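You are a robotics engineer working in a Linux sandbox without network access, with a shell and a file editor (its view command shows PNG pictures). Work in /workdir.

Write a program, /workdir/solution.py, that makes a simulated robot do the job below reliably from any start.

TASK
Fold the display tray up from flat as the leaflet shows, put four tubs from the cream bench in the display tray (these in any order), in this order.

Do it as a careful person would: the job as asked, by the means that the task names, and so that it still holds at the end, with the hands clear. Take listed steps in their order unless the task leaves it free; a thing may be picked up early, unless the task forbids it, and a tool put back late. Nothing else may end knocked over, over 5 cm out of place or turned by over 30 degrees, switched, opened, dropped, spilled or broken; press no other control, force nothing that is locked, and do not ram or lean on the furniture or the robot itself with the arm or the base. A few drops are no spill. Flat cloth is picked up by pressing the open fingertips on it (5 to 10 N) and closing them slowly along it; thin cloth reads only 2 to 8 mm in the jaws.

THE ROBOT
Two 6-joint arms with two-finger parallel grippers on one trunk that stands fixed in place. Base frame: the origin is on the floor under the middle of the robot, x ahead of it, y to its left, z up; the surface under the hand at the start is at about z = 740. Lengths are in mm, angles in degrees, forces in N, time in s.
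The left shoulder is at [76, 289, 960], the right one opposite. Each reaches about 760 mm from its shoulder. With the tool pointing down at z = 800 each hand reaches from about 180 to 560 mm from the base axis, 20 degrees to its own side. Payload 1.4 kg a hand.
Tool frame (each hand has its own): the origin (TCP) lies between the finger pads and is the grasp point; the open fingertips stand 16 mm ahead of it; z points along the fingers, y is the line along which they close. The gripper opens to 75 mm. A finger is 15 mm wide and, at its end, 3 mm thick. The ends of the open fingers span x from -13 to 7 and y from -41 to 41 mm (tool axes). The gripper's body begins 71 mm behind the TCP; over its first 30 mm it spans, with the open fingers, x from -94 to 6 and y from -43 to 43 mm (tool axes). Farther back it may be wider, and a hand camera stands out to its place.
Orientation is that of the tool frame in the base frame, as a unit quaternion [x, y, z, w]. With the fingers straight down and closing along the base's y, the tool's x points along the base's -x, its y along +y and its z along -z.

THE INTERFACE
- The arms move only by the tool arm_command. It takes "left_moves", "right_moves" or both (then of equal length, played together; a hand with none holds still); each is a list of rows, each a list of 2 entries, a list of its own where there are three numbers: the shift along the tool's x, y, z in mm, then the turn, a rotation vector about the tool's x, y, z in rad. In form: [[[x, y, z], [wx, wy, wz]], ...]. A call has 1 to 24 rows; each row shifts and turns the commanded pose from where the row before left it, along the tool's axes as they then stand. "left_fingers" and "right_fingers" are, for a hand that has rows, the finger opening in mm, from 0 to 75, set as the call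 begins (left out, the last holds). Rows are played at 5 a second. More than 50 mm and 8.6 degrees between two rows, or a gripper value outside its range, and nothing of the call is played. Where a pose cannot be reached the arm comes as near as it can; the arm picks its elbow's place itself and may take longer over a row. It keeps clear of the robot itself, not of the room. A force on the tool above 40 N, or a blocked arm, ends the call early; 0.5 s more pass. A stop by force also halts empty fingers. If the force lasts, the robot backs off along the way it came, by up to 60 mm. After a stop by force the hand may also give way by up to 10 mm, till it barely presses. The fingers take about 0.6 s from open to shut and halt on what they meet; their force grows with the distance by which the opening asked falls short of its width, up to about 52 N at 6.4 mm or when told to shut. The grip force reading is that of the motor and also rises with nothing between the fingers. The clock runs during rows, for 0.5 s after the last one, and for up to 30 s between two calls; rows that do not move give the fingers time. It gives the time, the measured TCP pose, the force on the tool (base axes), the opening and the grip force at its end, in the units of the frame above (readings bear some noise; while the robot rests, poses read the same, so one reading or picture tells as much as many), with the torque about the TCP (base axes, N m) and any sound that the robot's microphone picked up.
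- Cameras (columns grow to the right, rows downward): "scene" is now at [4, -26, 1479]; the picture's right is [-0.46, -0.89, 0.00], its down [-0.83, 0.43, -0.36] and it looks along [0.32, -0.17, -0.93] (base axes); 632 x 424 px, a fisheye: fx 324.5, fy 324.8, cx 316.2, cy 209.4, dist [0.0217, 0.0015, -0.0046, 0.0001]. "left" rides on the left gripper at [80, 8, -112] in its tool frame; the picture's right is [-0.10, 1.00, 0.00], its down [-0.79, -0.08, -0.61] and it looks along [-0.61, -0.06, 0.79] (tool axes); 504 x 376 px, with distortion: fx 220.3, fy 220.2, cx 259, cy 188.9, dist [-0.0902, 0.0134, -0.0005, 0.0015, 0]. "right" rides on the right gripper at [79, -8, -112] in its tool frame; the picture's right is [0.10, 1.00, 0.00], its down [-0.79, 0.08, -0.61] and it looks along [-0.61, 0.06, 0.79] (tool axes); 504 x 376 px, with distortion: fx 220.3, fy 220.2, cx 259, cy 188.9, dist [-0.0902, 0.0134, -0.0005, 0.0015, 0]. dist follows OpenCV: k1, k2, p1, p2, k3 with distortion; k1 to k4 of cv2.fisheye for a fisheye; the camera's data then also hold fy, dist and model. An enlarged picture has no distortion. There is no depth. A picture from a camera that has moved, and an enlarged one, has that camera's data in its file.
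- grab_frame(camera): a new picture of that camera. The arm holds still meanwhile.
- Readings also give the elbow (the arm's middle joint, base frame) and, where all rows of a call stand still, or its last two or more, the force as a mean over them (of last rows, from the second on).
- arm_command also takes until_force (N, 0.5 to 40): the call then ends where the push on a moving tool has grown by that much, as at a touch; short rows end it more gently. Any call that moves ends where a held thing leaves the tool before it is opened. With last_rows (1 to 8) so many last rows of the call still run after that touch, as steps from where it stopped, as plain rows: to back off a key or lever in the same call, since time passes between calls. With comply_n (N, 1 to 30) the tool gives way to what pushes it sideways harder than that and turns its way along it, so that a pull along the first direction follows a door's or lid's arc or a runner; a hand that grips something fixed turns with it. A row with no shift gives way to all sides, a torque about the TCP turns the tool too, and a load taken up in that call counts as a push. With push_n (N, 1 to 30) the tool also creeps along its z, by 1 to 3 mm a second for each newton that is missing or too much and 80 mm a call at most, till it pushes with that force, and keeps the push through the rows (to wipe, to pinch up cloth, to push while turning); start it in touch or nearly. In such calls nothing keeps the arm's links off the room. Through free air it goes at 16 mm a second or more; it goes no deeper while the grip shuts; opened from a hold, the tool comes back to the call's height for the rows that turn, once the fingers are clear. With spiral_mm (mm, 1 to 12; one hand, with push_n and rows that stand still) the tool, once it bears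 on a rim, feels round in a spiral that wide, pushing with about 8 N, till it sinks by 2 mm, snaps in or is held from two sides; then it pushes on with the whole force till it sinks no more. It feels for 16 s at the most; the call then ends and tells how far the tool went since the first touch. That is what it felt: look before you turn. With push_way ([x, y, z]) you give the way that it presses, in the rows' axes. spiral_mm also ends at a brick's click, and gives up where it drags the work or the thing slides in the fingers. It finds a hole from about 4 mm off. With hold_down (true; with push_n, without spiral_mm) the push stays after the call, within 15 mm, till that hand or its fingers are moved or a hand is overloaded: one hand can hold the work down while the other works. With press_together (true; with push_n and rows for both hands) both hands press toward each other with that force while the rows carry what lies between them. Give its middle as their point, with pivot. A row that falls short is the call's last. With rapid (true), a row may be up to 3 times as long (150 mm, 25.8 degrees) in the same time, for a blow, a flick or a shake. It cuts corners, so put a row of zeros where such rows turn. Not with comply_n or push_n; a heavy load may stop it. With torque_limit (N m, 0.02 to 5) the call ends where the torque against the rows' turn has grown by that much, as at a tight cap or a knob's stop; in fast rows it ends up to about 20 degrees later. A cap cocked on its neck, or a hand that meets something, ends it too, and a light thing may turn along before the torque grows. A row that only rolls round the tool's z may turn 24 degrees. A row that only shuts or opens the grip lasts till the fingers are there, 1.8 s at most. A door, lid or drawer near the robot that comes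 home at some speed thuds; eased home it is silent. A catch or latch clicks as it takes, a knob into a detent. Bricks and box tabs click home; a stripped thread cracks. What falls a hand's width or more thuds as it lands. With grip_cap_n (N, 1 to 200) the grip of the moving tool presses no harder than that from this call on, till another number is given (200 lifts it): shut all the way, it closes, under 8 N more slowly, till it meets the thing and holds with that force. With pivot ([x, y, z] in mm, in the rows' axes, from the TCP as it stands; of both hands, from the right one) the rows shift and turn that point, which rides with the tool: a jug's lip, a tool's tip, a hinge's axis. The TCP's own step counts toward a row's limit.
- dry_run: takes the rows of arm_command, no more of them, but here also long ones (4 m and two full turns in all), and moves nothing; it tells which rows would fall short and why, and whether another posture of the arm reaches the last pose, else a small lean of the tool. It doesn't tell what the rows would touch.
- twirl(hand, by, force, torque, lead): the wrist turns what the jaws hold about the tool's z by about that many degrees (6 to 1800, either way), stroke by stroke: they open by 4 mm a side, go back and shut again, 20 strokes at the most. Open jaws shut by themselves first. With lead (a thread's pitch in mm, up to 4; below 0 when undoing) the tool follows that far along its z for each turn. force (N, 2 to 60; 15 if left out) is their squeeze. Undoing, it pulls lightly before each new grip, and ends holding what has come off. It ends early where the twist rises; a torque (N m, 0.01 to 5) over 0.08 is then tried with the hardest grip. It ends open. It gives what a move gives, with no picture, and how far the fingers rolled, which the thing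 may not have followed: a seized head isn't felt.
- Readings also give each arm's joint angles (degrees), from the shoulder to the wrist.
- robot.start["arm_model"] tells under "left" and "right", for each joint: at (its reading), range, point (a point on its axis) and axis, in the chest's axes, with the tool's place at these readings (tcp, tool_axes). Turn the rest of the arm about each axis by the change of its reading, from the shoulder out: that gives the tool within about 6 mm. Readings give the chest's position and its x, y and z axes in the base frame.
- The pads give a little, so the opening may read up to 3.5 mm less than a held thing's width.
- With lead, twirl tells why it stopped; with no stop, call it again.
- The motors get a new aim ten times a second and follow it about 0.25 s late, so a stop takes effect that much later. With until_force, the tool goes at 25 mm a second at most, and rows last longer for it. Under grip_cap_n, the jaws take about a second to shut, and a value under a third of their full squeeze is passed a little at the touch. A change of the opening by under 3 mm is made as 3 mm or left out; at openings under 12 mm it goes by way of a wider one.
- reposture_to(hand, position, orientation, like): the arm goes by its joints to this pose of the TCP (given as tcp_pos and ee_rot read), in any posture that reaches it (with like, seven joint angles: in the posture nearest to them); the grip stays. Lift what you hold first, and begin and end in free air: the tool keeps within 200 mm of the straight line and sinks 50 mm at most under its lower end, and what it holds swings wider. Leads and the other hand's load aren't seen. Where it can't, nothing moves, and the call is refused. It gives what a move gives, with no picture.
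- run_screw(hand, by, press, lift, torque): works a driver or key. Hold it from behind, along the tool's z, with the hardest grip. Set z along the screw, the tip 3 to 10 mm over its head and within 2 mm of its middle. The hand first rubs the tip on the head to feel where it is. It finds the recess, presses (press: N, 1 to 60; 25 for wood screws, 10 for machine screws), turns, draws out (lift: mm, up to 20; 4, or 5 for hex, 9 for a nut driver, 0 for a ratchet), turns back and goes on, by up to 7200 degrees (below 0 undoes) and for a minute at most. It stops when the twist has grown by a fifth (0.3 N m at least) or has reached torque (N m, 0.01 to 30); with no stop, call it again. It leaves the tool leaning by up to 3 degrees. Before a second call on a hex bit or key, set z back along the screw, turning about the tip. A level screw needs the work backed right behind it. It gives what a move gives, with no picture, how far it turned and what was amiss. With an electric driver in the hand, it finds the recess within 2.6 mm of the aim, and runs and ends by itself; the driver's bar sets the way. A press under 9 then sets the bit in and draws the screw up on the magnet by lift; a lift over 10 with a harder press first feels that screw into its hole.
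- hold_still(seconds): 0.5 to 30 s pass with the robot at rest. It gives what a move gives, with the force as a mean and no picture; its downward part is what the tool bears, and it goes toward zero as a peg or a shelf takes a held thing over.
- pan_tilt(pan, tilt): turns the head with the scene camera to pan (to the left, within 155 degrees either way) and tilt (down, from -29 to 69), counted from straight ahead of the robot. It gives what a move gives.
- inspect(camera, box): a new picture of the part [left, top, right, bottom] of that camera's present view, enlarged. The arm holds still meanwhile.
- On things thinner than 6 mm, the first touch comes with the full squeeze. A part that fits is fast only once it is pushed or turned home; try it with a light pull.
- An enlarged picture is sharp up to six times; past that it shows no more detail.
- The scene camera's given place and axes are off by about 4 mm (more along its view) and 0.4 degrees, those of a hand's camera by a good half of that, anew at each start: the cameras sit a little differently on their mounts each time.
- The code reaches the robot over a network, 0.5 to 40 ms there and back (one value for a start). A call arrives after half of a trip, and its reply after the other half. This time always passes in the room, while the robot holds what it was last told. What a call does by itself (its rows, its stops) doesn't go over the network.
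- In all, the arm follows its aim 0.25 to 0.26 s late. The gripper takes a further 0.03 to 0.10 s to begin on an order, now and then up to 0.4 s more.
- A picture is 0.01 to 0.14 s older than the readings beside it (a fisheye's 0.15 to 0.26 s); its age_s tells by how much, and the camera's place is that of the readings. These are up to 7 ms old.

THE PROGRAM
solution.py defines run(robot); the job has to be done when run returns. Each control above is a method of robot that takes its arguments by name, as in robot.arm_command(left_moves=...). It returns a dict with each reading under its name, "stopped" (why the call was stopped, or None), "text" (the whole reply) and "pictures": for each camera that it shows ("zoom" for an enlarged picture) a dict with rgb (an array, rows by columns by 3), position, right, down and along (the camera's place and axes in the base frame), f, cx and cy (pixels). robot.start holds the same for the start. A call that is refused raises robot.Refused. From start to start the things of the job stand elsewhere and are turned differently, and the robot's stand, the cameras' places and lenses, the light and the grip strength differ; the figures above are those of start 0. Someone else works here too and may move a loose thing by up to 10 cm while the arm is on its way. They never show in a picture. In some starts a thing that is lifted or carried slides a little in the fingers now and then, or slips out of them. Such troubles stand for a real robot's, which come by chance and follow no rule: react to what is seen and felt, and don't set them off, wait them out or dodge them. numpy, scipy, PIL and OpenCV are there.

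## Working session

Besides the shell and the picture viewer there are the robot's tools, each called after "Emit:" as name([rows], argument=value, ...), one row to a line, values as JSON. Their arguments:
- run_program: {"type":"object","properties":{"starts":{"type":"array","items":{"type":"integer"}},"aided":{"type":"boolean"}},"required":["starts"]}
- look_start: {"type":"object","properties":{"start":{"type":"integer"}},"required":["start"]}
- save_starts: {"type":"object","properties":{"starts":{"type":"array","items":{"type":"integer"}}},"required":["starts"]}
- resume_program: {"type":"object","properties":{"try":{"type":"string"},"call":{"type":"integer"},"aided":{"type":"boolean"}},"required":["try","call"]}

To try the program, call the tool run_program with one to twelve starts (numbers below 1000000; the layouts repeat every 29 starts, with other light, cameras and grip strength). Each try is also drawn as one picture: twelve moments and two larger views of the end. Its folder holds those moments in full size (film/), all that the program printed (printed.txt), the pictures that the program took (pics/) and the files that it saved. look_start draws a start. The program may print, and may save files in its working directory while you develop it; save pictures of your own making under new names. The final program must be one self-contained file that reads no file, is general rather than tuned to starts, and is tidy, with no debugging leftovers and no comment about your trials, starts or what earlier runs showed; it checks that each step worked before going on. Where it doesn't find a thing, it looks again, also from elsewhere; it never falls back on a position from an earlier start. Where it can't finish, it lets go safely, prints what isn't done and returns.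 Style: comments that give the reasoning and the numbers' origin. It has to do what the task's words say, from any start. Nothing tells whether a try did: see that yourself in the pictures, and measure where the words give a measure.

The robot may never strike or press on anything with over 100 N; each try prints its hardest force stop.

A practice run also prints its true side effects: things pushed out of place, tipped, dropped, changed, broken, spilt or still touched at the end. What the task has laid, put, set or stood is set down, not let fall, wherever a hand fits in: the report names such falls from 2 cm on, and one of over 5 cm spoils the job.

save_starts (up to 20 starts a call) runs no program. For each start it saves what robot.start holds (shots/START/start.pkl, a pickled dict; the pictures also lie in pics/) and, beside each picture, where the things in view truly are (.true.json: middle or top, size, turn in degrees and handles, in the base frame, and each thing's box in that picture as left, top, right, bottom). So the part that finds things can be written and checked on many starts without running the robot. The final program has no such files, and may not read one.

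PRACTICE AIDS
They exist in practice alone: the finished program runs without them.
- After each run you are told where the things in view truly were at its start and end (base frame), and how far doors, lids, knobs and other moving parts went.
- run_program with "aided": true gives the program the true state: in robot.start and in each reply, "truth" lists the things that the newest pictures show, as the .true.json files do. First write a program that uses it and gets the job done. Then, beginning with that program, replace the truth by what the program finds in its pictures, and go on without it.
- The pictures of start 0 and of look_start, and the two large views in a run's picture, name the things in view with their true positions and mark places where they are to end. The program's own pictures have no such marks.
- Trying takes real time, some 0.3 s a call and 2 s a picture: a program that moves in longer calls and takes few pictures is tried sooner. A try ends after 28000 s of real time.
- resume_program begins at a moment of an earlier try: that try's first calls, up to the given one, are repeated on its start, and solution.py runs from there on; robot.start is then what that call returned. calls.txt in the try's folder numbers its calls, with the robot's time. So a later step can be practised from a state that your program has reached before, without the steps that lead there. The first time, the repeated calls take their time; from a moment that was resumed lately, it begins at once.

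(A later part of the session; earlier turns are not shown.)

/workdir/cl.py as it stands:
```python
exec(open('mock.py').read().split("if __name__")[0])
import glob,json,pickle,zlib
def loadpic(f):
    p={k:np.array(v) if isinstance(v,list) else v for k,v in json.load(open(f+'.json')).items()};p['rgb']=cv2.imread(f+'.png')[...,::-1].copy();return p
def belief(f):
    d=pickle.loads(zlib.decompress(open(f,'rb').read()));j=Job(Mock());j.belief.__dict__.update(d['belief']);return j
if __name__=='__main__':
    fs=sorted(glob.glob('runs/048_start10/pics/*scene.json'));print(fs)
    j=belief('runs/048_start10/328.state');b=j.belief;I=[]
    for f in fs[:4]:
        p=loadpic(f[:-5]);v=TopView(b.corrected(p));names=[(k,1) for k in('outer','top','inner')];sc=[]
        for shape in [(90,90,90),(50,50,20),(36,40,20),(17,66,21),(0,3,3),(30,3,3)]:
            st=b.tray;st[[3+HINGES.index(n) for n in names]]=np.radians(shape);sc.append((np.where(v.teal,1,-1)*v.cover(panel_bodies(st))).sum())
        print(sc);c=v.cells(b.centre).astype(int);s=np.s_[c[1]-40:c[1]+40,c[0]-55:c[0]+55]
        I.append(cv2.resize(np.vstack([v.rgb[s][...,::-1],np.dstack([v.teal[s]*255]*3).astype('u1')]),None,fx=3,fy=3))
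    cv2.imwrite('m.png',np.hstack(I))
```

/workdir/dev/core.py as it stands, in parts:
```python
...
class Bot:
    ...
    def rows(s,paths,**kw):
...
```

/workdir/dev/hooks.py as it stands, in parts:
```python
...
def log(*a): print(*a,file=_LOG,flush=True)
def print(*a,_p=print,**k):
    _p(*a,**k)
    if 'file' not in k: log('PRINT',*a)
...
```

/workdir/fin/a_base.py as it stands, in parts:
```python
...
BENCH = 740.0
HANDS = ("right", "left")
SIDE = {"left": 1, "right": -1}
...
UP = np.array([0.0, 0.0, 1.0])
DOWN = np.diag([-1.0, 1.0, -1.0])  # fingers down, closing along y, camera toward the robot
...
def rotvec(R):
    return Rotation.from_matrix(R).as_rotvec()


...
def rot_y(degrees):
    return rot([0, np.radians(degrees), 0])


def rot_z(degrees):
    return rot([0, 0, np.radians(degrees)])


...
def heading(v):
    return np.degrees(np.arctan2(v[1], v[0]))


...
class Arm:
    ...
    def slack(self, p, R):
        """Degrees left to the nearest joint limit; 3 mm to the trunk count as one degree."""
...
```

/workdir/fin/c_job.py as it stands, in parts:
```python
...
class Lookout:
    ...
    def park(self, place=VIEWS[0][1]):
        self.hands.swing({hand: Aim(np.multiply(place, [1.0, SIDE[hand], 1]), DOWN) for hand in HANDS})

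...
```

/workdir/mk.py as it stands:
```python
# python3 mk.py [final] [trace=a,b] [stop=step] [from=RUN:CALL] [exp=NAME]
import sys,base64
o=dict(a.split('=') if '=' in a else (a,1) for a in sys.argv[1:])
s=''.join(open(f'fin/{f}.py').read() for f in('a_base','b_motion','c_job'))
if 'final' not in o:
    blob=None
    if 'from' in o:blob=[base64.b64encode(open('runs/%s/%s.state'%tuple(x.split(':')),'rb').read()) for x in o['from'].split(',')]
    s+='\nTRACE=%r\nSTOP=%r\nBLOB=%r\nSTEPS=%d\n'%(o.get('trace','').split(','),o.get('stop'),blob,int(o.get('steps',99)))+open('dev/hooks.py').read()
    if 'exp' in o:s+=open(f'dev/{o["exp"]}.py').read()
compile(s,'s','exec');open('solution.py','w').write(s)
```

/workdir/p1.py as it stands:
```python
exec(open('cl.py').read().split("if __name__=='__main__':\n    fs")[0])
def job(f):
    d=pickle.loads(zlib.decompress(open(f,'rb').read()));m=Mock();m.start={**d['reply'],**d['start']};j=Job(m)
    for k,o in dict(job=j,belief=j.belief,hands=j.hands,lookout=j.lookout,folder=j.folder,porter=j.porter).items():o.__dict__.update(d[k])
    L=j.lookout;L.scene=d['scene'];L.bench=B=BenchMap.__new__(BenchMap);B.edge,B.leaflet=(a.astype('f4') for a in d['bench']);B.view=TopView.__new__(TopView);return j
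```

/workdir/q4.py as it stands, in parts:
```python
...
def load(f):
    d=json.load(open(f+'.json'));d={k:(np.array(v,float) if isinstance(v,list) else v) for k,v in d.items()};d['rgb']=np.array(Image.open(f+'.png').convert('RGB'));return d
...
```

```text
truly, at the start (base frame, mm): display tray middle [453.0, 43.0, 741.0], turned 87.0 degrees; tub middle [577.0, 321.0, 780.0], turned -74.0 degrees; display tray inside top [449.0, 43.0, 743.0], turned 87.0 degrees; tub middle [313.0, -179.0, 780.0], turned -107.0 degrees; tub middle [364.0, -347.0, 780.0], turned -69.0 degrees; tub middle [377.0, 340.0, 780.0], turned -93.0 degrees; display tray left back ear middle [342.0, -73.0, 741.0], turned to 0.0 degrees (shut 90.0, open 0.0); display tray back wall middle [347.0, 49.0, 741.0], turned to 0.0 degrees (shut 90.0, open 0.0); display tray left wall top middle [445.0, -96.0, 741.0], turned to 0.0 degrees (shut 90.0, open 0.0); display tray left outer wall middle [447.0, -69.0, 741.0], turned to 0.0 degrees (shut 90.0, open 0.0); display tray left inner wall middle [444.0, -123.0, 741.0], turned to 0.0 degrees (shut 90.0, open 0.0); display tray right back ear middle [355.0, 170.0, 741.0], turned to 0.0 degrees (shut 90.0, open 0.0); display tray left front ear middle [550.0, -84.0, 741.0], turned to 0.0 degrees (shut 90.0, open 0.0); display tray right outer wall middle [458.0, 156.0, 741.0], turned to 0.0 degrees (shut 90.0, open 0.0); display tray front wall middle [558.0, 38.0, 741.0], turned to 0.0 degrees (shut 90.0, open 0.0); display tray right wall top middle [460.0, 183.0, 741.0], turned to 0.0 degrees (shut 90.0, open 0.0)
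truly, at the end (base frame, mm): display tray middle [440.0, -4.0, 741.0], turned 91.0 degrees; tub middle [470.0, -44.0, 783.0], turned -100.0 degrees; display tray inside top [436.0, -4.0, 743.0], turned 91.0 degrees; tub middle [404.0, 34.0, 783.0], turned -83.0 degrees; tub middle [472.0, 37.0, 783.0], turned 178.0 degrees; tub middle [404.0, -42.0, 783.0], turned -63.0 degrees; display tray right back ear middle [393.0, 80.0, 765.0], turned to 89.7 degrees (shut 90.0, open 0.0); display tray left back ear middle [396.0, -90.0, 765.0], turned to 89.7 degrees (shut 90.0, open 0.0); display tray right wall top middle [439.0, 81.0, 790.0], turned to 86.2 degrees (shut 90.0, open 0.0); display tray left wall top middle [441.0, -89.0, 790.0], turned to 82.6 degrees (shut 90.0, open 0.0); display tray right outer wall middle [439.0, 84.0, 766.0], turned to 89.4 degrees (shut 90.0, open 0.0); display tray left outer wall middle [441.0, -93.0, 766.0], turned to 89.4 degrees (shut 90.0, open 0.0)
truly, parts that move: display tray left back ear turns from 90 (shut) to 0 (open) degrees: 0 at the start, -77.7 to 159.8 on the way, 89.7 at the end; display tray back wall turns from 90 (shut) to 0 (open) degrees: 0 at the start, -0.1 to 160.9 on the way, 89.4 at the end; display tray left wall top turns from 90 (shut) to 0 (open) degrees: 0 at the start, -0.2 to 99.3 on the way, 82.6 at the end; display tray left outer wall turns from 90 (shut) to 0 (open) degrees: 0 at the start, -0.1 to 92.4 on the way, 89.4 at the end; display tray left inner wall turns from 90 (shut) to 0 (open) degrees: 0 at the start, 0 to 110.1 on the way, 96.5 at the end; display tray right back ear turns from 90 (shut) to 0 (open) degrees: 0 at the start, -76.3 to 162 on the way, 89.7 at the end; display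 tray left front ear turns from 90 (shut) to 0 (open) degrees: 0 at the start, -78.2 to 159.7 on the way, 89.6 at the end; display tray right outer wall turns from 90 (shut) to 0 (open) degrees: 0 at the start, 0 to 90.5 on the way, 89.4 at the end
Done: the tray is folded and locked, and the four tubs stand in it.

start 40005: the program ran to its end; ended at 602 s after 387 calls; force stops 0; side effects: none; picture: runs/091_start40005/film.png
truly, at the start (base frame, mm): display tray middle [444.0, 29.0, 741.0], turned 95.0 degrees; tub middle [372.0, 295.0, 780.0], turned -91.0 degrees; display tray inside top [440.0, 28.0, 743.0], turned 95.0 degrees; tub middle [352.0, -309.0, 780.0], turned -106.0 degrees; tub middle [566.0, 321.0, 780.0], turned -130.0 degrees; tub middle [571.0, -208.0, 780.0], turned -108.0 degrees; display tray left back ear middle [349.0, -101.0, 741.0], turned to 0.0 degrees (shut 90.0, open 0.0); display tray back wall middle [338.0, 20.0, 741.0], turned to 0.0 degrees (shut 90.0, open 0.0); display tray right back ear middle [330.0, 141.0, 741.0], turned to 0.0 degrees (shut 90.0, open 0.0); display tray left outer wall middle [452.0, -84.0, 741.0], turned to 0.0 degrees (shut 90.0, open 0.0); display tray left wall top middle [455.0, -111.0, 741.0], turned to 0.0 degrees (shut 90.0, open 0.0); display tray left inner wall middle [457.0, -138.0, 741.0], turned to 0.0 degrees (shut 90.0, open 0.0); display tray right wall top middle [433.0, 168.0, 741.0], turned to 0.0 degrees (shut 90.0, open 0.0); display tray right inner wall middle [430.0, 195.0, 741.0], turned to 0.0 degrees (shut 90.0, open 0.0); display tray right outer wall middle [435.0, 141.0, 741.0], turned to 0.0 degrees (shut 90.0, open 0.0); display tray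 right front ear middle [538.0, 158.0, 741.0], turned to 0.0 degrees (shut 90.0, open 0.0)
truly, at the end (base frame, mm): display tray middle [445.0, -7.0, 741.0], turned -88.0 degrees; tub middle [477.0, -44.0, 783.0], turned -86.0 degrees; display tray inside top [449.0, -7.0, 743.0], turned -88.0 degrees; tub middle [409.0, -40.0, 783.0], turned -116.0 degrees; tub middle [407.0, 29.0, 783.0], turned -141.0 degrees; tub middle [474.0, 29.0, 783.0], turned -57.0 degrees; display tray right front ear middle [402.0, -93.0, 765.0], turned to 89.7 degrees (shut 90.0, open 0.0); display tray right wall top middle [447.0, -92.0, 790.0], turned to 83.1 degrees (shut 90.0, open 0.0); display tray left front ear middle [397.0, 77.0, 765.0], turned to 89.7 degrees (shut 90.0, open 0.0)
truly, parts that move: display tray left back ear turns from 90 (shut) to 0 (open) degrees: 0 at the start, -78.2 to 167.1 on the way, 89.7 at the end; display tray back wall turns from 90 (shut) to 0 (open) degrees: 0 at the start, -0.1 to 161.1 on the way, 89.4 at the end; display tray right back ear turns from 90 (shut) to 0 (open) degrees: 0 at the start, -78.5 to 160.5 on the way, 89.6 at the end; display tray left outer wall turns from 90 (shut) to 0 (open) degrees: 0 at the start, 0 to 90.6 on the way, 89.4 at the end; display tray left wall top turns from 90 (shut) to 0 (open) degrees: 0 at the start, -0.1 to 100 on the way, 89.1 at the end; display tray left inner wall turns from 90 (shut) to 0 (open) degrees: 0 at the start, 0 to 110 on the way, 90 at the end; display tray right wall top turns from 90 (shut) to 0 (open) degrees: 0 at the start, -0.1 to 99.8 on the way, 83.1 at the end; display tray right inner wall turns from 90 (shut) to 0 (open) degrees: 0 at the start, 0 to 110.6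 on the way, 95.9 at the end
Done: the tray is folded and locked, and the four tubs stand in it.

start 40006: the program ran to its end; ended at 578 s after 373 calls; force stops 0; side effects: none; picture: runs/091_start40006/film.png
truly, at the start (base frame, mm): display tray middle [403.0, -2.0, 741.0], turned 68.0 degrees; tub middle [292.0, 317.0, 780.0], turned -66.0 degrees; display tray inside top [399.0, 0.0, 743.0], turned 68.0 degrees; tub middle [468.0, -287.0, 780.0], turned -93.0 degrees; tub middle [276.0, -301.0, 780.0], turned -72.0 degrees; tub middle [265.0, 232.0, 780.0], turned -94.0 degrees; display tray left inner wall middle [339.0, -156.0, 741.0], turned to 0.0 degrees (shut 90.0, open 0.0); display tray right back ear middle [352.0, 150.0, 741.0], turned to 0.0 degrees (shut 90.0, open 0.0); display tray back wall middle [305.0, 39.0, 741.0], turned to 0.0 degrees (shut 90.0, open 0.0); display tray left wall top middle [349.0, -131.0, 741.0], turned to 0.0 degrees (shut 90.0, open 0.0); display tray left front ear middle [453.0, -154.0, 741.0], turned to 0.0 degrees (shut 90.0, open 0.0); display tray left outer wall middle [360.0, -106.0, 741.0], turned to 0.0 degrees (shut 90.0, open 0.0); display tray right outer wall middle [445.0, 102.0, 741.0], turned to 0.0 degrees (shut 90.0, open 0.0); display tray right wall top middle [456.0, 128.0, 741.0], turned to 0.0 degrees (shut 90.0, open 0.0); display tray right inner wall middle [466.0, 153.0, 741.0], turned to 0.0 degrees (shut 90.0, open 0.0); display tray left back ear middle [260.0, -74.0, 741.0], turned to 0.0 degrees (shut 90.0, open 0.0)
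truly, at the end (base frame, mm): display tray middle [438.0, 83.0, 741.0], turned -90.0 degrees; tub middle [400.0, 117.0, 783.0], turned -85.0 degrees; display tray inside top [442.0, 83.0, 743.0], turned -90.0 degrees; tub middle [470.0, 119.0, 783.0], turned -125.0 degrees; tub middle [472.0, 40.0, 783.0], turned -15.0 degrees; tub middle [399.0, 44.0, 783.0], turned 4.0 degrees; display tray left front ear middle [393.0, 168.0, 765.0], turned to 89.7 degrees (shut 90.0, open 0.0); display tray left wall top middle [438.0, 168.0, 790.0], turned to 85.1 degrees (shut 90.0, open 0.0); display tray left outer wall middle [438.0, 172.0, 766.0], turned to 89.4 degrees (shut 90.0, open 0.0); display tray left inner wall middle [438.0, 165.0, 766.0], turned to 94.0 degrees (shut 90.0, open 0.0); display tray front wall middle [356.0, 83.0, 766.0], turned to 89.4 degrees (shut 90.0, open 0.0)
truly, parts that move: display tray left inner wall turns from 90 (shut) to 0 (open) degrees: 0 at the start, 0 to 110.2 on the way, 94 at the end; display tray right back ear turns from 90 (shut) to 0 (open) degrees: 0 at the start, -78.5 to 160.4 on the way, 89.6 at the end; display tray back wall turns from 90 (shut) to 0 (open) degrees: 0 at the start, -0.1 to 161.1 on the way, 89.4 at the end; display tray left wall top turns from 90 (shut) to 0 (open) degrees: 0 at the start, 0 to 99.9 on the way, 85.1 at the end; display tray left front ear turns from 90 (shut) to 0 (open) degrees: 0 at the start, -77.9 to 161 on the way, 89.7 at the end; display tray left outer wall turns from 90 (shut) to 0 (open) degrees: 0 at the start, 0 to 90.5 on the way, 89.4 at the end; display tray right outer wall turns from 90 (shut) to 0 (open) degrees: 0 at the start, 0 to 91.8 on the way, 89.4 at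 the end; display tray right wall top turns from 90 (shut) to 0 (open) degrees: 0 at the start, -1 to 99.1 on the way, 92.4 at the end
Done: the tray is folded and locked, and the four tubs stand in it.

start 40007: the program ran to its end; ended at 601 s after 396 calls; force stops 0; side effects: none; picture: runs/091_start40007/film.png
truly, at the start (base frame, mm): display tray middle [449.0, 111.0, 741.0], turned -131.0 degrees; tub middle [423.0, -136.0, 780.0], turned -86.0 degrees; display tray inside top [452.0, 109.0, 743.0], turned -131.0 degrees; tub middle [281.0, 324.0, 780.0], turned -67.0 degrees; tub middle [293.0, -137.0, 780.0], turned -87.0 degrees; tub middle [502.0, 355.0, 780.0], turned -97.0 degrees; display tray front wall middle [369.0, 180.0, 741.0], turned to 0.0 degrees (shut 90.0, open 0.0); display tray right inner wall middle [341.0, -15.0, 741.0], turned to 0.0 degrees (shut 90.0, open 0.0); display tray right wall top middle [358.0, 5.0, 741.0], turned to 0.0 degrees (shut 90.0, open 0.0); display tray right outer wall middle [376.0, 26.0, 741.0], turned to 0.0 degrees (shut 90.0, open 0.0); display tray right front ear middle [291.0, 87.0, 741.0], turned to 0.0 degrees (shut 90.0, open 0.0); display tray left front ear middle [449.0, 272.0, 741.0], turned to 0.0 degrees (shut 90.0, open 0.0); display tray right back ear middle [449.0, -49.0, 741.0], turned to 0.0 degrees (shut 90.0, open 0.0); display tray left outer wall middle [523.0, 197.0, 741.0], turned to 0.0 degrees (shut 90.0, open 0.0); display tray left wall top middle [540.0, 218.0, 741.0], turned to 0.0 degrees (shut 90.0, open 0.0); display tray left inner wall middle [558.0, 238.0, 741.0], turned to 0.0 degrees (shut 90.0, open 0.0)
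truly, at the end (base frame, mm): display tray middle [431.0, 21.0, 741.0], turned -88.0 degrees; tub middle [461.0, 52.0, 783.0], turned -58.0 degrees; display tray inside top [435.0, 21.0, 743.0], turned -88.0 degrees; tub middle [392.0, 55.0, 783.0], turned -116.0 degrees; tub middle [392.0, -15.0, 783.0], turned -108.0 degrees; tub middle [469.0, -17.0, 783.0], turned -86.0 degrees; display tray left front ear middle [382.0, 104.0, 765.0], turned to 89.7 degrees (shut 90.0, open 0.0); display tray left wall top middle [427.0, 106.0, 790.0], turned to 86.9 degrees (shut 90.0, open 0.0); display tray left outer wall middle [427.0, 110.0, 766.0], turned to 89.4 degrees (shut 90.0, open 0.0); display tray left inner wall middle [427.0, 102.0, 766.0], turned to 92.2 degrees (shut 90.0, open 0.0)
truly, parts that move: display tray front wall turns from 90 (shut) to 0 (open) degrees: 0 at the start, -0.1 to 161.2 on the way, 89.4 at the end; display tray right inner wall turns from 90 (shut) to 0 (open) degrees: 0 at the start, 0 to 111.2 on the way, 91.9 at the end; display tray right wall top turns from 90 (shut) to 0 (open) degrees: 0 at the start, 0 to 99.5 on the way, 87.3 at the end; display tray right outer wall turns from 90 (shut) to 0 (open) degrees: 0 at the start, 0 to 93.2 on the way, 89.4 at the end; display tray right front ear turns from 90 (shut) to 0 (open) degrees: 0 at the start, -78.7 to 158.1 on the way, 89.7 at the end; display tray left front ear turns from 90 (shut) to 0 (open) degrees: 0 at the start, -78.7 to 160.3 on the way, 89.7 at the end; display tray right back ear turns from 90 (shut) to 0 (open) degrees: 0 at the start, -78.5 to 159.3 on the way, 89.6 at the end; display tray left outer wall turns from 90 (shut) to 0 (open) degrees: 0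 at the start, 0 to 90.5 on the way, 89.4 at the end
Done: the tray is folded and locked, and the four tubs stand in it.

start 40008: the program ran to its end; ended at 849 s after 553 calls; force stops 0; side effects: none; picture: runs/091_start40008/film.png
truly, at the start (base frame, mm): display tray middle [516.0, 101.0, 741.0], turned 123.0 degrees; tub middle [523.0, -199.0, 780.0], turned -52.0 degrees; display tray inside top [512.0, 99.0, 743.0], turned 123.0 degrees; tub middle [625.0, -159.0, 780.0], turned -12.0 degrees; tub middle [301.0, 40.0, 780.0], turned -56.0 degrees; tub middle [361.0, 317.0, 780.0], turned -43.0 degrees; display tray right inner wall middle [424.0, 241.0, 741.0], turned to 0.0 degrees (shut 90.0, open 0.0); display tray right wall top middle [439.0, 218.0, 741.0], turned to 0.0 degrees (shut 90.0, open 0.0); display tray right back ear middle [362.0, 146.0, 741.0], turned to 0.0 degrees (shut 90.0, open 0.0); display tray right outer wall middle [454.0, 195.0, 741.0], turned to 0.0 degrees (shut 90.0, open 0.0); display tray right front ear middle [537.0, 260.0, 741.0], turned to 0.0 degrees (shut 90.0, open 0.0); display tray back wall middle [427.0, 43.0, 741.0], turned to 0.0 degrees (shut 90.0, open 0.0); display tray front wall middle [604.0, 159.0, 741.0], turned to 0.0 degrees (shut 90.0, open 0.0); display tray left outer wall middle [577.0, 7.0, 741.0], turned to 0.0 degrees (shut 90.0, open 0.0); display tray left back ear middle [495.0, -58.0, 741.0], turned to 0.0 degrees (shut 90.0, open 0.0); display tray left wall top middle [592.0, -16.0, 741.0], turned to 0.0 degrees (shut 90.0, open 0.0)
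truly, at the end (base frame, mm): display tray middle [477.0, 15.0, 741.0], turned -90.0 degrees; tub middle [235.0, 200.0, 780.0], turned -40.0 degrees; display tray inside top [481.0, 15.0, 743.0], turned -90.0 degrees; tub middle [364.0, 378.0, 780.0], turned -32.0 degrees; tub middle [505.0, -24.0, 783.0], turned 5.0 degrees; tub middle [618.0, -333.0, 780.0], turned -68.0 degrees; display tray left front ear middle [432.0, 100.0, 765.0], turned to 89.7 degrees (shut 90.0, open 0.0); display tray left wall top middle [477.0, 101.0, 790.0], turned to 89.9 degrees (shut 90.0, open 0.0)
truly, parts that move: display tray right inner wall turns from 90 (shut) to 0 (open) degrees: 0 at the start, 0 to 111.3 on the way, 85.5 at the end; display tray right wall top turns from 90 (shut) to 0 (open) degrees: 0 at the start, 0 to 99.4 on the way, 93.6 at the end; display tray right back ear turns from 90 (shut) to 0 (open) degrees: 0 at the start, -78.3 to 160.2 on the way, 89.6 at the end; display tray right outer wall turns from 90 (shut) to 0 (open) degrees: 0 at the start, 0 to 92.2 on the way, 89.4 at the end; display tray right front ear turns from 90 (shut) to 0 (open) degrees: 0 at the start, -78.4 to 160.4 on the way, 89.7 at the end; display tray back wall turns from 90 (shut) to 0 (open) degrees: 0 at the start, -0.1 to 161 on the way, 89.4 at the end; display tray front wall turns from 90 (shut) to 0 (open) degrees: 0 at the start, -0.1 to 161 on the way, 89.4 at the end; display tray left outer wall turns from 90 (shut) to 0 (open) degrees: 0 at the start, 0 to 90.5 on the way, 89.4 at the end
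stand_in_tray was interrupted: a pose is out of reach
stand_in_tray was interrupted: a pose is out of reach
stand_in_tray was interrupted: a pose is out of reach
stand_in_tray was interrupted: a pose is out of reach
stand_in_tray was interrupted: a pose is out of reach
stand_in_tray was interrupted: a pose is out of reach
stand_in_tray was interrupted: a pose is out of reach
stand_in_tray was interrupted: a pose is out of reach
stand_in_tray was interrupted: a pose is out of reach
stand_in_tray was interrupted: a pose is out of reach
stand_in_tray was interrupted: a pose is out of reach
stand_in_tray was interrupted: a pose is out of reach
stand_in_tray was interrupted: a pose is out of reach
stand_in_tray was interrupted: a pose is out of reach
stand_in_tray was interrupted: a pose is out of reach
Stopped, because stand_in_tray did not succeed. Not done: 3 of the tubs.

start 40009: the program ran to its end; ended at 578 s after 375 calls; force stops 0; side effects: none; picture: runs/091_start40009/film.png
truly, at the start (base frame, mm): display tray middle [467.0, 12.0, 741.0], turned -103.0 degrees; tub middle [565.0, 298.0, 780.0], turned -96.0 degrees; display tray inside top [471.0, 12.0, 743.0], turned -103.0 degrees; tub middle [604.0, -266.0, 780.0], turned -122.0 degrees; tub middle [442.0, 319.0, 780.0], turned -96.0 degrees; tub middle [415.0, -240.0, 780.0], turned -80.0 degrees; display tray right inner wall middle [431.0, -150.0, 741.0], turned to 0.0 degrees (shut 90.0, open 0.0); display tray left front ear middle [392.0, 154.0, 741.0], turned to 0.0 degrees (shut 90.0, open 0.0)
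truly, at the end (base frame, mm): display tray middle [439.0, -13.0, 741.0], turned -91.0 degrees; tub middle [466.0, 19.0, 783.0], turned -55.0 degrees; display tray inside top [443.0, -13.0, 743.0], turned -91.0 degrees; tub middle [402.0, -43.0, 783.0], turned -124.0 degrees; tub middle [403.0, 27.0, 783.0], turned -107.0 degrees; tub middle [464.0, -56.0, 783.0], turned -94.0 degrees; display tray left front ear middle [395.0, 73.0, 765.0], turned to 89.7 degrees (shut 90.0, open 0.0); display tray right front ear middle [393.0, -97.0, 765.0], turned to 89.7 degrees (shut 90.0, open 0.0); display tray left wall top middle [441.0, 73.0, 790.0], turned to 88.4 degrees (shut 90.0, open 0.0); display tray right wall top middle [438.0, -98.0, 790.0], turned to 88.0 degrees (shut 90.0, open 0.0)
truly, parts that move: display tray right inner wall turns from 90 (shut) to 0 (open) degrees: 0 at the start, 0 to 110.9 on the way, 91.1 at the end; display tray left front ear turns from 90 (shut) to 0 (open) degrees: 0 at the start, -77.3 to 165.1 on the way, 89.7 at the end; display tray left inner wall turns from 90 (shut) to 0 (open) degrees: 0 at the start, -0.3 to 110.2 on the way, 90.7 at the end; display tray right front ear turns from 90 (shut) to 0 (open) degrees: 0 at the start, -78 to 160.4 on the way, 89.7 at the end; display tray right wall top turns from 90 (shut) to 0 (open) degrees: 0 at the start, -0.1 to 99.8 on the way, 88 at the end; display tray front wall turns from 90 (shut) to 0 (open) degrees: 0 at the start, -0.1 to 161 on the way, 89.4 at the end; display tray right outer wall turns from 90 (shut) to 0 (open) degrees: 0 at the start, 0 to 92.7 on the way, 89.4 at the end; display tray right back ear turns from 90 (shut) to 0 (open) degrees: 0 at the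 start, -78.2 to 159.5 on the way, 89.6 at the end
Done: the tray is folded and locked, and the four tubs stand in it.

start 40010: the program ran to its end; ended at 601 s after 390 calls; force stops 0; side effects: none; picture: runs/091_start40010/film.png
truly, at the start (base frame, mm): display tray middle [493.0, 40.0, 741.0], turned 27.0 degrees; tub middle [480.0, 333.0, 780.0], turned -84.0 degrees; display tray inside top [492.0, 44.0, 743.0], turned 27.0 degrees; tub middle [497.0, -309.0, 780.0], turned -120.0 degrees; tub middle [502.0, -178.0, 780.0], turned -120.0 degrees; tub middle [449.0, 216.0, 780.0], turned -63.0 degrees; display tray left inner wall middle [344.0, -35.0, 741.0], turned to 0.0 degrees (shut 90.0, open 0.0); display tray left wall top middle [369.0, -23.0, 741.0], turned to 0.0 degrees (shut 90.0, open 0.0); display tray left back ear middle [338.0, 79.0, 741.0], turned to 0.0 degrees (shut 90.0, open 0.0); display tray left front ear middle [432.0, -107.0, 741.0], turned to 0.0 degrees (shut 90.0, open 0.0); display tray left outer wall middle [393.0, -10.0, 741.0], turned to 0.0 degrees (shut 90.0, open 0.0); display tray back wall middle [446.0, 135.0, 741.0], turned to 0.0 degrees (shut 90.0, open 0.0); display tray front wall middle [541.0, -54.0, 741.0], turned to 0.0 degrees (shut 90.0, open 0.0); display tray right back ear middle [555.0, 188.0, 741.0], turned to 0.0 degrees (shut 90.0, open 0.0); display tray right outer wall middle [594.0, 91.0, 741.0], turned to 0.0 degrees (shut 90.0, open 0.0); display tray right wall top middle [618.0, 103.0, 741.0], turned to 0.0 degrees (shut 90.0, open 0.0)
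truly, at the end (base frame, mm): display tray middle [450.0, -7.0, 741.0], turned 91.0 degrees; tub middle [413.0, 30.0, 783.0], turned -45.0 degrees; display tray inside top [446.0, -7.0, 743.0], turned 91.0 degrees; tub middle [483.0, -44.0, 783.0], turned -34.0 degrees; tub middle [416.0, -42.0, 783.0], turned -112.0 degrees; tub middle [482.0, 35.0, 783.0], turned -161.0 degrees; display tray left back ear middle [406.0, -93.0, 765.0], turned to 89.7 degrees (shut 90.0, open 0.0); display tray right back ear middle [403.0, 77.0, 765.0], turned to 89.7 degrees (shut 90.0, open 0.0); display tray left wall top middle [451.0, -92.0, 790.0], turned to 89.5 degrees (shut 90.0, open 0.0)
truly, parts that move: display tray left inner wall turns from 90 (shut) to 0 (open) degrees: 0 at the start, 0 to 110.5 on the way, 89.7 at the end; display tray left wall top turns from 90 (shut) to 0 (open) degrees: 0 at the start, 0 to 99.2 on the way, 89.5 at the end; display tray left back ear turns from 90 (shut) to 0 (open) degrees: 0 at the start, -78.1 to 158.9 on the way, 89.7 at the end; display tray left front ear turns from 90 (shut) to 0 (open) degrees: 0 at the start, -78.2 to 160.1 on the way, 89.6 at the end; display tray left outer wall turns from 90 (shut) to 0 (open) degrees: 0 at the start, 0 to 92.8 on the way, 89.4 at the end; display tray back wall turns from 90 (shut) to 0 (open) degrees: 0 at the start, -0.1 to 161.1 on the way, 89.4 at the end; display tray front wall turns from 90 (shut) to 0 (open) degrees: 0 at the start, -0.1 to 161 on the way, 89.4 at the end; display tray right back ear turns from 90 (shut) to 0 (open) degrees: 0 at the start, -78.1 to 162 on the way, 89.7 at the end
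Done: the tray is folded and locked, and the four tubs stand in it.

start 40011: the program ran to its end; ended at 537 s after 357 calls; force stops 0; side effects: none; picture: runs/091_start40011/film.png
truly, at the start (base frame, mm): display tray middle [421.0, 42.0, 741.0], turned -62.0 degrees; tub middle [384.0, 345.0, 780.0], turned -132.0 degrees; display tray inside top [425.0, 44.0, 743.0], turned -62.0 degrees; tub middle [257.0, -255.0, 780.0], turned -92.0 degrees; tub middle [299.0, 269.0, 780.0], turned -64.0 degrees; tub middle [453.0, -345.0, 780.0], turned -52.0 degrees; display tray right front ear middle [386.0, -114.0, 741.0], turned to 0.0 degrees (shut 90.0, open 0.0); display tray left front ear middle [272.0, 101.0, 741.0], turned to 0.0 degrees (shut 90.0, open 0.0); display tray left outer wall middle [368.0, 141.0, 741.0], turned to 0.0 degrees (shut 90.0, open 0.0); display tray left wall top middle [356.0, 166.0, 741.0], turned to 0.0 degrees (shut 90.0, open 0.0); display tray left inner wall middle [343.0, 189.0, 741.0], turned to 0.0 degrees (shut 90.0, open 0.0); display tray right wall top middle [486.0, -82.0, 741.0], turned to 0.0 degrees (shut 90.0, open 0.0); display tray right inner wall middle [499.0, -105.0, 741.0], turned to 0.0 degrees (shut 90.0, open 0.0); display tray right outer wall middle [474.0, -57.0, 741.0], turned to 0.0 degrees (shut 90.0, open 0.0); display tray front wall middle [328.0, -7.0, 741.0], turned to 0.0 degrees (shut 90.0, open 0.0); display tray left back ear middle [456.0, 198.0, 741.0], turned to 0.0 degrees (shut 90.0, open 0.0)
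truly, at the end (base frame, mm): display tray middle [429.0, -9.0, 741.0], turned 92.0 degrees; tub middle [393.0, -40.0, 783.0], turned -84.0 degrees; display tray inside top [425.0, -9.0, 743.0], turned 92.0 degrees; tub middle [467.0, -48.0, 783.0], turned -123.0 degrees; tub middle [461.0, 26.0, 783.0], turned 4.0 degrees; tub middle [392.0, 27.0, 783.0], turned -149.0 degrees; display tray left back ear middle [388.0, -96.0, 765.0], turned to 89.7 degrees (shut 90.0, open 0.0); display tray left wall top middle [433.0, -94.0, 790.0], turned to 85.6 degrees (shut 90.0, open 0.0); display tray right back ear middle [380.0, 74.0, 765.0], turned to 89.7 degrees (shut 90.0, open 0.0); display tray right wall top middle [426.0, 76.0, 790.0], turned to 83.2 degrees (shut 90.0, open 0.0); display tray left outer wall middle [433.0, -97.0, 766.0], turned to 89.4 degrees (shut 90.0, open 0.0)
truly, parts that move: display tray right front ear turns from 90 (shut) to 0 (open) degrees: 0 at the start, -78.3 to 172 on the way, 89.7 at the end; display tray left front ear turns from 90 (shut) to 0 (open) degrees: 0 at the start, -78.3 to 160.2 on the way, 89.6 at the end; display tray left outer wall turns from 90 (shut) to 0 (open) degrees: 0 at the start, 0 to 93.1 on the way, 89.4 at the end; display tray left wall top turns from 90 (shut) to 0 (open) degrees: 0 at the start, 0 to 99.8 on the way, 85.6 at the end; display tray left inner wall turns from 90 (shut) to 0 (open) degrees: 0 at the start, 0 to 110.7 on the way, 93.5 at the end; display tray right wall top turns from 90 (shut) to 0 (open) degrees: 0 at the start, -0.1 to 100 on the way, 83.2 at the end; display tray right inner wall turns from 90 (shut) to 0 (open) degrees: 0 at the start, 0 to 109.8 on the way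, 95.8 at the end; display tray right outer wall turns from 90 (shut) to 0 (open) degrees: 0 at the start, -0.2 to 90.6 on the way, 89.4 at the end
Done: the tray is folded and locked, and the four tubs stand in it.

start 40012: the program ran to its end; ended at 614 s after 396 calls; force stops 0; side effects: none; picture: runs/091_start40012/film.png
truly, at the start (base frame, mm): display tray middle [504.0, -61.0, 741.0], turned -83.0 degrees; tub middle [464.0, -385.0, 780.0], turned -84.0 degrees; display tray inside top [508.0, -61.0, 743.0], turned -83.0 degrees; tub middle [454.0, 218.0, 780.0], turned -65.0 degrees; tub middle [401.0, -294.0, 780.0], turned -75.0 degrees; tub middle [358.0, 219.0, 780.0], turned -92.0 degrees; display tray right front ear middle [414.0, -194.0, 741.0], turned to 0.0 degrees (shut 90.0, open 0.0); display tray left front ear middle [386.0, 48.0, 741.0], turned to 0.0 degrees (shut 90.0, open 0.0); display tray front wall middle [399.0, -73.0, 741.0], turned to 0.0 degrees (shut 90.0, open 0.0); display tray left inner wall middle [485.0, 105.0, 741.0], turned to 0.0 degrees (shut 90.0, open 0.0); display tray left wall top middle [488.0, 78.0, 741.0], turned to 0.0 degrees (shut 90.0, open 0.0); display tray right outer wall middle [516.0, -173.0, 741.0], turned to 0.0 degrees (shut 90.0, open 0.0); display tray right wall top middle [520.0, -200.0, 741.0], turned to 0.0 degrees (shut 90.0, open 0.0); display tray left outer wall middle [491.0, 51.0, 741.0], turned to 0.0 degrees (shut 90.0, open 0.0); display tray right inner wall middle [523.0, -227.0, 741.0], turned to 0.0 degrees (shut 90.0, open 0.0); display tray right back ear middle [621.0, -170.0, 741.0], turned to 0.0 degrees (shut 90.0, open 0.0)
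truly, at the end (base frame, mm): display tray middle [444.0, -18.0, 741.0], turned 91.0 degrees; tub middle [478.0, -53.0, 783.0], turned -48.0 degrees; display tray inside top [440.0, -19.0, 743.0], turned 91.0 degrees; tub middle [407.0, 20.0, 783.0], turned -65.0 degrees; tub middle [403.0, -49.0, 783.0], turned -104.0 degrees; tub middle [473.0, 14.0, 783.0], turned -26.0 degrees; display tray left back ear middle [401.0, -104.0, 765.0], turned to 89.7 degrees (shut 90.0, open 0.0); display tray left wall top middle [446.0, -104.0, 789.0], turned to 91.3 degrees (shut 90.0, open 0.0); display tray right back ear middle [398.0, 66.0, 765.0], turned to 89.7 degrees (shut 90.0, open 0.0); display tray left outer wall middle [446.0, -107.0, 766.0], turned to 89.4 degrees (shut 90.0, open 0.0); display tray right wall top middle [443.0, 67.0, 789.0], turned to 94.9 degrees (shut 90.0, open 0.0)
truly, parts that move: display tray right front ear turns from 90 (shut) to 0 (open) degrees: 0 at the start, -78.1 to 166.8 on the way, 89.7 at the end; display tray left front ear turns from 90 (shut) to 0 (open) degrees: 0 at the start, -78.1 to 160 on the way, 89.6 at the end; display tray front wall turns from 90 (shut) to 0 (open) degrees: 0 at the start, -0.1 to 161.1 on the way, 90 at the end; display tray left inner wall turns from 90 (shut) to 0 (open) degrees: 0 at the start, 0 to 111 on the way, 87.8 at the end; display tray left wall top turns from 90 (shut) to 0 (open) degrees: 0 at the start, -0.1 to 99.5 on the way, 91.3 at the end; display tray right outer wall turns from 90 (shut) to 0 (open) degrees: 0 at the start, -14.3 to 90.6 on the way, 89.4 at the end; display tray right wall top turns from 90 (shut) to 0 (open) degrees: 0 at the start, 0 to 157.8 on the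 way, 94.9 at the end; display tray left outer wall turns from 90 (shut) to 0 (open) degrees: 0 at the start, 0 to 92.3 on the way, 89.4 at the end
fold_end was interrupted: the end wall did not close over the ears
Done: the tray is folded and locked, and the four tubs stand in it.
```

```bash
cd /workdir; n=$(grep -n "stand_in_tray site" runs/091_start40008/log.txt | head -1 | cut -d: -f1); sed -n "$n,+62p" runs/091_start40008/log.txt | grep -v "found\|reposture" | cut -c1-420; grep -n "stand_aside" -A12 runs/091_start40008/log.txt | grep "found\|STEP" | head -10 | cut -c1-150
```

```text
STEP 329 t 509 real 1513 stand_in_tray site [465.  25.]
 330   513 approach    r [231.4 170.3 121.3] L [ 4 29] e [ 1.4 -0.3  0.1] F [ 1 -9 -1] w 74.6 0.1
   tubs right [ 636.6 -208.4] -> [ 640.4 -210.3] [ 618.8 -330.7] | T  
 333   517 pick        r [232.6 173.1  51.9] L [ 4 30] e [ 0.6 -1.2 -0.2] F [ 0 -2  2] w 74.6 0.1
 334   520 pick        r [232.  176.8  51.7] L [ 4 30] e [-0.   2.4 -0.5] F [ 2 -9  0] w 46.9 9.5
 335   524 transfer    r [ 30.7  44.3 128.5] L [15 24] e [ 0.2 -0.4 -2.1] F [-5  8  0] w 46.9 9.4
 337   528 put_down    r [33.4 36.8 50.4] L [14 23] e [-0.8 -2.1  2.5] F [ 0  0 11] w 47.0 9.5
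 338   530 put_down    r [33.6 37.2 51.6] L [15 23] e [-0.6 -1.7  3.7] F [ 0 -1  0] w 59.9 0.0
 339   531 put_down    r [ 29.1  48.1 121.7] L [15 25] e [-1.3  3.2  0.5] F [ 0 -1 -3] w 59.9 0.1
   see scene True q 0.84 m 1 [471.1  21. ] -89.2 [89 82 88 89 84 86 89 90 90 91 90 90] | T 
   stray 0 [498.  -19.8] [357.7 383.1] [ 615.4 -325.9] [229.8 205.1]
STEP 343 t 535 real 1569 stand_in_tray site [465.  25.]
 345   543 approach    r [-193.6 -236.3  122.5] L [28  9] e [1.4 0.1 1.3] F [ 7 -3  0] w 74.9 0.0
   tubs right [229.8 205.1] -> [225.4 203.6] | T  
!! pick a pose is out of reach ["right hand out of reach, approached as far as the arm can: row 5 (row 5: the arm would meet the robot's body; short by 6.0 mm and 0.0 degrees)"]
 348   547 pick        r [-193.6 -240.2   59. ] L [28  9] e [0. 0. 0.] F [1 0 1] w 74.9 0.0
   SNAP 1 !!pick 
PRINT stand_in_tray was interrupted: a pose is out of reach
 350   548 back_off    r [-187.1 -242.6  119.5] L [29  9] e [-2.8  0.6 -1.6] F [ 0  0 -2] w 74.9 0.1
   see scene True q 0.84 m 1 [471.2  21. ] -89.2 [89 83 88 89 84 86 89 90 90 91 90 90] | T 
   stray 0 [498.  -19.8] [357.8 383.2] [ 615.5 -326. ] [229.8 205.1]
STEP 357 t 556 real 1605 stand_in_tray site [465.  25.]
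 359   564 approach    r [-195.  -236.7  121.6] L [28  9] e [-0.  -0.4  0.5] F [ 6 -3 -1] w 74.9 0.0
   tubs right [229.8 205.1] -> [225.3 204. ] | T  
!! pick a pose is out of reach ["right hand out of reach, approached as far as the arm can: row 5 (row 5: the arm would meet the robot's body; short by 10.0 mm and 0.0 degrees)"]
 362   567 pick        r [-193.1 -241.4   62. ] L [28  9] e [0. 0. 0.] F [2 0 2] w 74.9 0.1
   SNAP 2 !!pick 
PRINT stand_in_tray was interrupted: a pose is out of reach
 364   569 back_off    r [-186.8 -244.3  119.3] L [29  9] e [-3.   0.2 -1.8] F [-1  1 -3] w 74.9 0.0
   see scene True q 0.85 m 2 [471.2  21.1] -89.2 [89 83 87 89 84 87 88 90 90 91 90 90] | T 
   stray 0 [497.8 -19.7] [357.8 383.1] [ 615.6 -326. ] [229.8 205.1]
STEP 371 t 577 real 1640 stand_in_tray site [465.  25.]
 373   584 approach    r [-194.5 -237.9  120.4] L [28  9] e [ 0.3 -1.7 -0.7] F [ 7 -3  0] w 74.9 0.0
   tubs right [229.8 205.1] -> [225.3 203.8] | T  
!! pick a pose is out of reach ["right hand out of reach, approached as far as the arm can: row 5 (row 5: the arm would meet the robot's body; short by 11.0 mm and 0.0 degrees)"]
 376   588 pick        r [-193.4 -241.1   62.8] L [28  9] e [0. 0. 0.] F [0 0 2] w 74.9 0.0
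   SNAP 3 !!pick 
PRINT stand_in_tray was interrupted: a pose is out of reach
 378   590 back_off    r [-187.4 -243.4  118.8] L [29  9] e [-3.4  0.9 -2.3] F [ 0  1 -3] w 74.9 0.0
   see scene True q 0.86 m 1 [471.2  21.1] -89.2 [89 83 87 89 84 87 88 90 90 91 90 90] | T 
   stray 0 [497.8 -19.7] [357.8 383.1] [ 615.7 -326. ] [229.8 205.1]
STEP 385 t 598 real 1674 stand_in_tray site [465.  25.]
 387   605 approach    r [-194.9 -237.2  121.1] L [28  9] e [-0.1 -0.9 -0.1] F [ 7 -2  1] w 74.9 0.1
   tubs right [229.8 205.1] -> [225.3 204. ] | T  
!! pick a pose is out of reach ["right hand out of reach, approached as far as the arm can: row 5 (row 5: the arm would meet the robot's body; short by 12.0 mm and 0.0 degrees)"]
 390   609 pick        r [-192.8 -241.2   61.6] L [28  9] e [0. 0. 0.] F [-1  1  2] w 74.9 0.0
   SNAP 4 !!pick 
PRINT stand_in_tray was interrupted: a pose is out of reach
 392   611 back_off    r [-188.2 -243.3  119.2] L [29  9] e [-4.7  1.  -1.9] F [-2  1 -2] w 74.9 0.1
   see scene True q 0.86 m 1 [471.2  21.1] -89.2 [89 83 87 89 84 87 88 90 90 91 90 90] | T 
16:STEP 38 t 47 real 150 stand_aside [298.3  44.8] site [465.  25.]
26-   found [357.1 322. ] [ 522.  -192.6] [ 622.8 -152.2] [231.7 204.6] filled 0 | T  
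27:STEP 50 t 67 real 205 stand_aside [357.1 322. ] site [465.  25.]
37-   found [359.5 382.5] [ 521.8 -192.4] [ 622.8 -152.5] [231.7 204.6] filled 0 | T  
38:STEP 62 t 84 real 255 stand_aside [ 622.8 -152.5] site [465.  25.]
48-   found [359.7 382.5] [ 522.4 -193. ] [231.7 204.6] [ 639.2 -208.6] filled 0 | T  
49:STEP 74 t 105 real 332 stand_aside [ 522.4 -193. ] site [465.  25.]
```

```bash
cd /workdir; cat dev/body.py | head -40; python3 - <<'E'
import pickle;d=pickle.load(open('/workdir/start0/start.pkl','rb')) if False else None
E
ls start0 shots | head -8
```

```text
def experiment(job):
    import re
    H=job.hands;r=H.robot;job.lookout.park()
    for hand in HANDS:
      g=SIDE[hand]
      for yaw,back in ((0,0),(0,20),(25,0),(25,20),(45,0),(45,20)):
        o=[]
        for y in (160,120,80,40,0,-40):
            R=rot_x(-15*g)@rot_y(-back)@rot_z(-yaw*g)@DOWN
            poses=[(np.array([330,200*g,850.]),R)]+[(np.array([x,y*g,775.]),R) for x in range(330,170,-8)]
            p,Q=H.meant[hand];rows=[]
            for p1,Q1 in poses:rows.append([(Q.T@(p1-p)).tolist(),rotvec(Q.T@Q1).tolist()]);p,Q=p1,Q1
            t=r.dry_run(**{hand+'_moves':rows})['text']
            m=re.search(r'rows? (\d+)',t)
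            if y==160 and yaw==0:log(t[:500])
            if m:
                x=poses[int(m.group(1))-1][0];o.append('%d%s c%s'%(x[0],'' if 'body' in t else '?',(x+R@MOUNT_PLACE[hand]).round().astype(int)[:2]))
            else:o.append('-')
        log(hand,yaw,back,*o)
shots:
0
1
10
11
11018
12
13
```

```bash
cd /workdir; cat > dev/body2.py <<'E'
def experiment(job):
    import re,pickle
    H=job.hands;r=H.robot;job.lookout.park();rng=np.random.default_rng(1);out=[]
    while len(out)<260:
        hand=HANDS[len(out)%2];g=SIDE[hand]
        y=rng.uniform(-480,480);z=BENCH+rng.choice([62,62,90,135]);lean=rng.choice([0,0,10,20,30,40]);turn=rng.uniform(-60,60)
        def pose(x):
            p=np.array([x,y,z]);return p,rot_z(heading(p[:2]-H.arms[hand].turret)+turn)@rot_y(-lean)@DOWN
        xs=[x for x in range(340,120,-10)]
        ok=[H.arms[hand].slack(*pose(x))>2 for x in xs]
        if not any(ok):continue
        i=ok.index(True);k=i
        while k<len(xs) and ok[k]:k+=1
        xs=xs[i:k]
        if xs[-1]>290:continue
        p0,R0=pose(xs[0]);poses=[(p0+UP*90,R0)]+[pose(x) for x in xs]
        p,Q=H.meant[hand];rows=[]
        for p1,Q1 in poses:rows.append([(Q.T@(p1-p)).tolist(),rotvec(Q.T@Q1).tolist()]);p,Q=p1,Q1
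        t=r.dry_run(**{hand+'_moves':rows})['text']
        if len(out)<4:log(t[:600])
        out.append((hand,lean,turn,poses,t))
    pickle.dump(out,open('body2.pkl','wb'))
E
python3 mk.py from=091_start40008:343 exp=body2
```

```text
(no output)
```

Emit:
resume_program(try="091_start40008", call=343)

```text
start 40008: the program ran to its end; ended at 550 s after 261 calls; force stops 0; side effects: none; picture: runs/092_start40008/film.png
truly, at the start (base frame, mm): display tray middle [516.0, 101.0, 741.0], turned 123.0 degrees; tub middle [523.0, -199.0, 780.0], turned -52.0 degrees; display tray inside top [512.0, 99.0, 743.0], turned 123.0 degrees; tub middle [625.0, -159.0, 780.0], turned -12.0 degrees; tub middle [301.0, 40.0, 780.0], turned -56.0 degrees; tub middle [361.0, 317.0, 780.0], turned -43.0 degrees; display tray right inner wall middle [424.0, 241.0, 741.0], turned to 0.0 degrees (shut 90.0, open 0.0); display tray right wall top middle [439.0, 218.0, 741.0], turned to 0.0 degrees (shut 90.0, open 0.0); display tray right back ear middle [362.0, 146.0, 741.0], turned to 0.0 degrees (shut 90.0, open 0.0); display tray right outer wall middle [454.0, 195.0, 741.0], turned to 0.0 degrees (shut 90.0, open 0.0); display tray right front ear middle [537.0, 260.0, 741.0], turned to 0.0 degrees (shut 90.0, open 0.0); display tray back wall middle [427.0, 43.0, 741.0], turned to 0.0 degrees (shut 90.0, open 0.0); display tray front wall middle [604.0, 159.0, 741.0], turned to 0.0 degrees (shut 90.0, open 0.0); display tray left outer wall middle [577.0, 7.0, 741.0], turned to 0.0 degrees (shut 90.0, open 0.0); display tray left back ear middle [495.0, -58.0, 741.0], turned to 0.0 degrees (shut 90.0, open 0.0); display tray left wall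 top middle [592.0, -16.0, 741.0], turned to 0.0 degrees (shut 90.0, open 0.0)
truly, at the end (base frame, mm): display tray middle [477.0, 15.0, 741.0], turned -90.0 degrees; tub middle [235.0, 200.0, 780.0], turned -40.0 degrees; display tray inside top [481.0, 15.0, 743.0], turned -90.0 degrees; tub middle [364.0, 378.0, 780.0], turned -32.0 degrees; tub middle [505.0, -24.0, 783.0], turned 5.0 degrees; tub middle [618.0, -333.0, 780.0], turned -68.0 degrees; display tray left front ear middle [432.0, 100.0, 765.0], turned to 89.7 degrees (shut 90.0, open 0.0); display tray left wall top middle [477.0, 101.0, 790.0], turned to 89.9 degrees (shut 90.0, open 0.0)
truly, parts that move: display tray right inner wall turns from 90 (shut) to 0 (open) degrees: 0 at the start, 0 to 111.3 on the way, 85.5 at the end; display tray right wall top turns from 90 (shut) to 0 (open) degrees: 0 at the start, 0 to 99.4 on the way, 93.6 at the end; display tray right back ear turns from 90 (shut) to 0 (open) degrees: 0 at the start, -78.3 to 160.2 on the way, 89.7 at the end; display tray right outer wall turns from 90 (shut) to 0 (open) degrees: 0 at the start, 0 to 92.2 on the way, 89.4 at the end; display tray right front ear turns from 90 (shut) to 0 (open) degrees: 0 at the start, -78.4 to 160.4 on the way, 89.7 at the end; display tray back wall turns from 90 (shut) to 0 (open) degrees: 0 at the start, -0.1 to 161 on the way, 89.4 at the end; display tray front wall turns from 90 (shut) to 0 (open) degrees: 0 at the start, -0.1 to 161 on the way, 89.4 at the end; display tray left outer wall turns from 90 (shut) to 0 (open) degrees: 0 at the start, 0 to 90.5 on the way, 89.4 at the end
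```

```bash
cd /workdir; grep -v "^ *[0-9]* *[0-9]* experiment\|park" runs/092_start40008/log.txt | head -8 | cut -c1-700; python3 mk.py final; cat > q5.py <<'E'
exec(open('p1.py').read())
import re
import matplotlib;matplotlib.use('Agg');import matplotlib.pyplot as plt
E
python3 -c "import matplotlib" ; python3 - <<'E'
import pickle,re,collections
D=pickle.load(open('/workdir/runs/092_start40008/body2.pkl','rb'))
print(collections.Counter(re.sub(r'[\d.]+','N',t)[:140] for *_,t in D).most_common(8))
E
```

```text
every row is in reach
left hand would fall short: row 19 (row 19: the arm would meet the robot's body; short by 8.0 mm and 2.0 degrees; no clear posture reaches the last pose from here)
every row is in reach
left hand would fall short: row 16, 17, 18, 19, 20, 21, 22, 23 (row 16: the arm would meet the robot's body; short by 9.0 mm and 1.0 degrees; no clear posture reaches the last pose from here)
END t 536 real 90
[('every row is in reach', 123), ("left hand would fall short: row N, N, N, N, N, N, N (row N: the arm would meet the robot's body; short by N mm and N degrees; no clear postu", 17), ("left hand would fall short: row N, N, N, N, N, N, N, N (row N: the arm would meet the robot's body; short by N mm and N degrees; no clear po", 11), ("left hand would fall short: row N, N, N, N, N (row N: the arm would meet the robot's body; short by N mm and N degrees; no clear posture rea", 8), ("right hand would fall short: row N, N, N, N, N, N, N, N, N, N (row N: the arm would meet the robot's body; short by N mm and N degrees; no c", 7), ("right hand would fall short: row N, N, N, N, N, N, N, N, N (row N: the arm would meet the robot's body; short by N mm and N degrees; no clea", 6), ("right hand would fall short: row N, N, N (row N: the arm would meet the robot's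 body; short by N mm and N degrees; no clear posture reaches ", 6), ("left hand would fall short: row N, N, N, N, N, N (row N: the arm would meet the robot's body; short by N mm and N degrees; no clear posture ", 6)]Traceback (most recent call last):
  File "<string>", line 1, in <module>
    import matplotlib
ModuleNotFoundError: No module named 'matplotlib'
```

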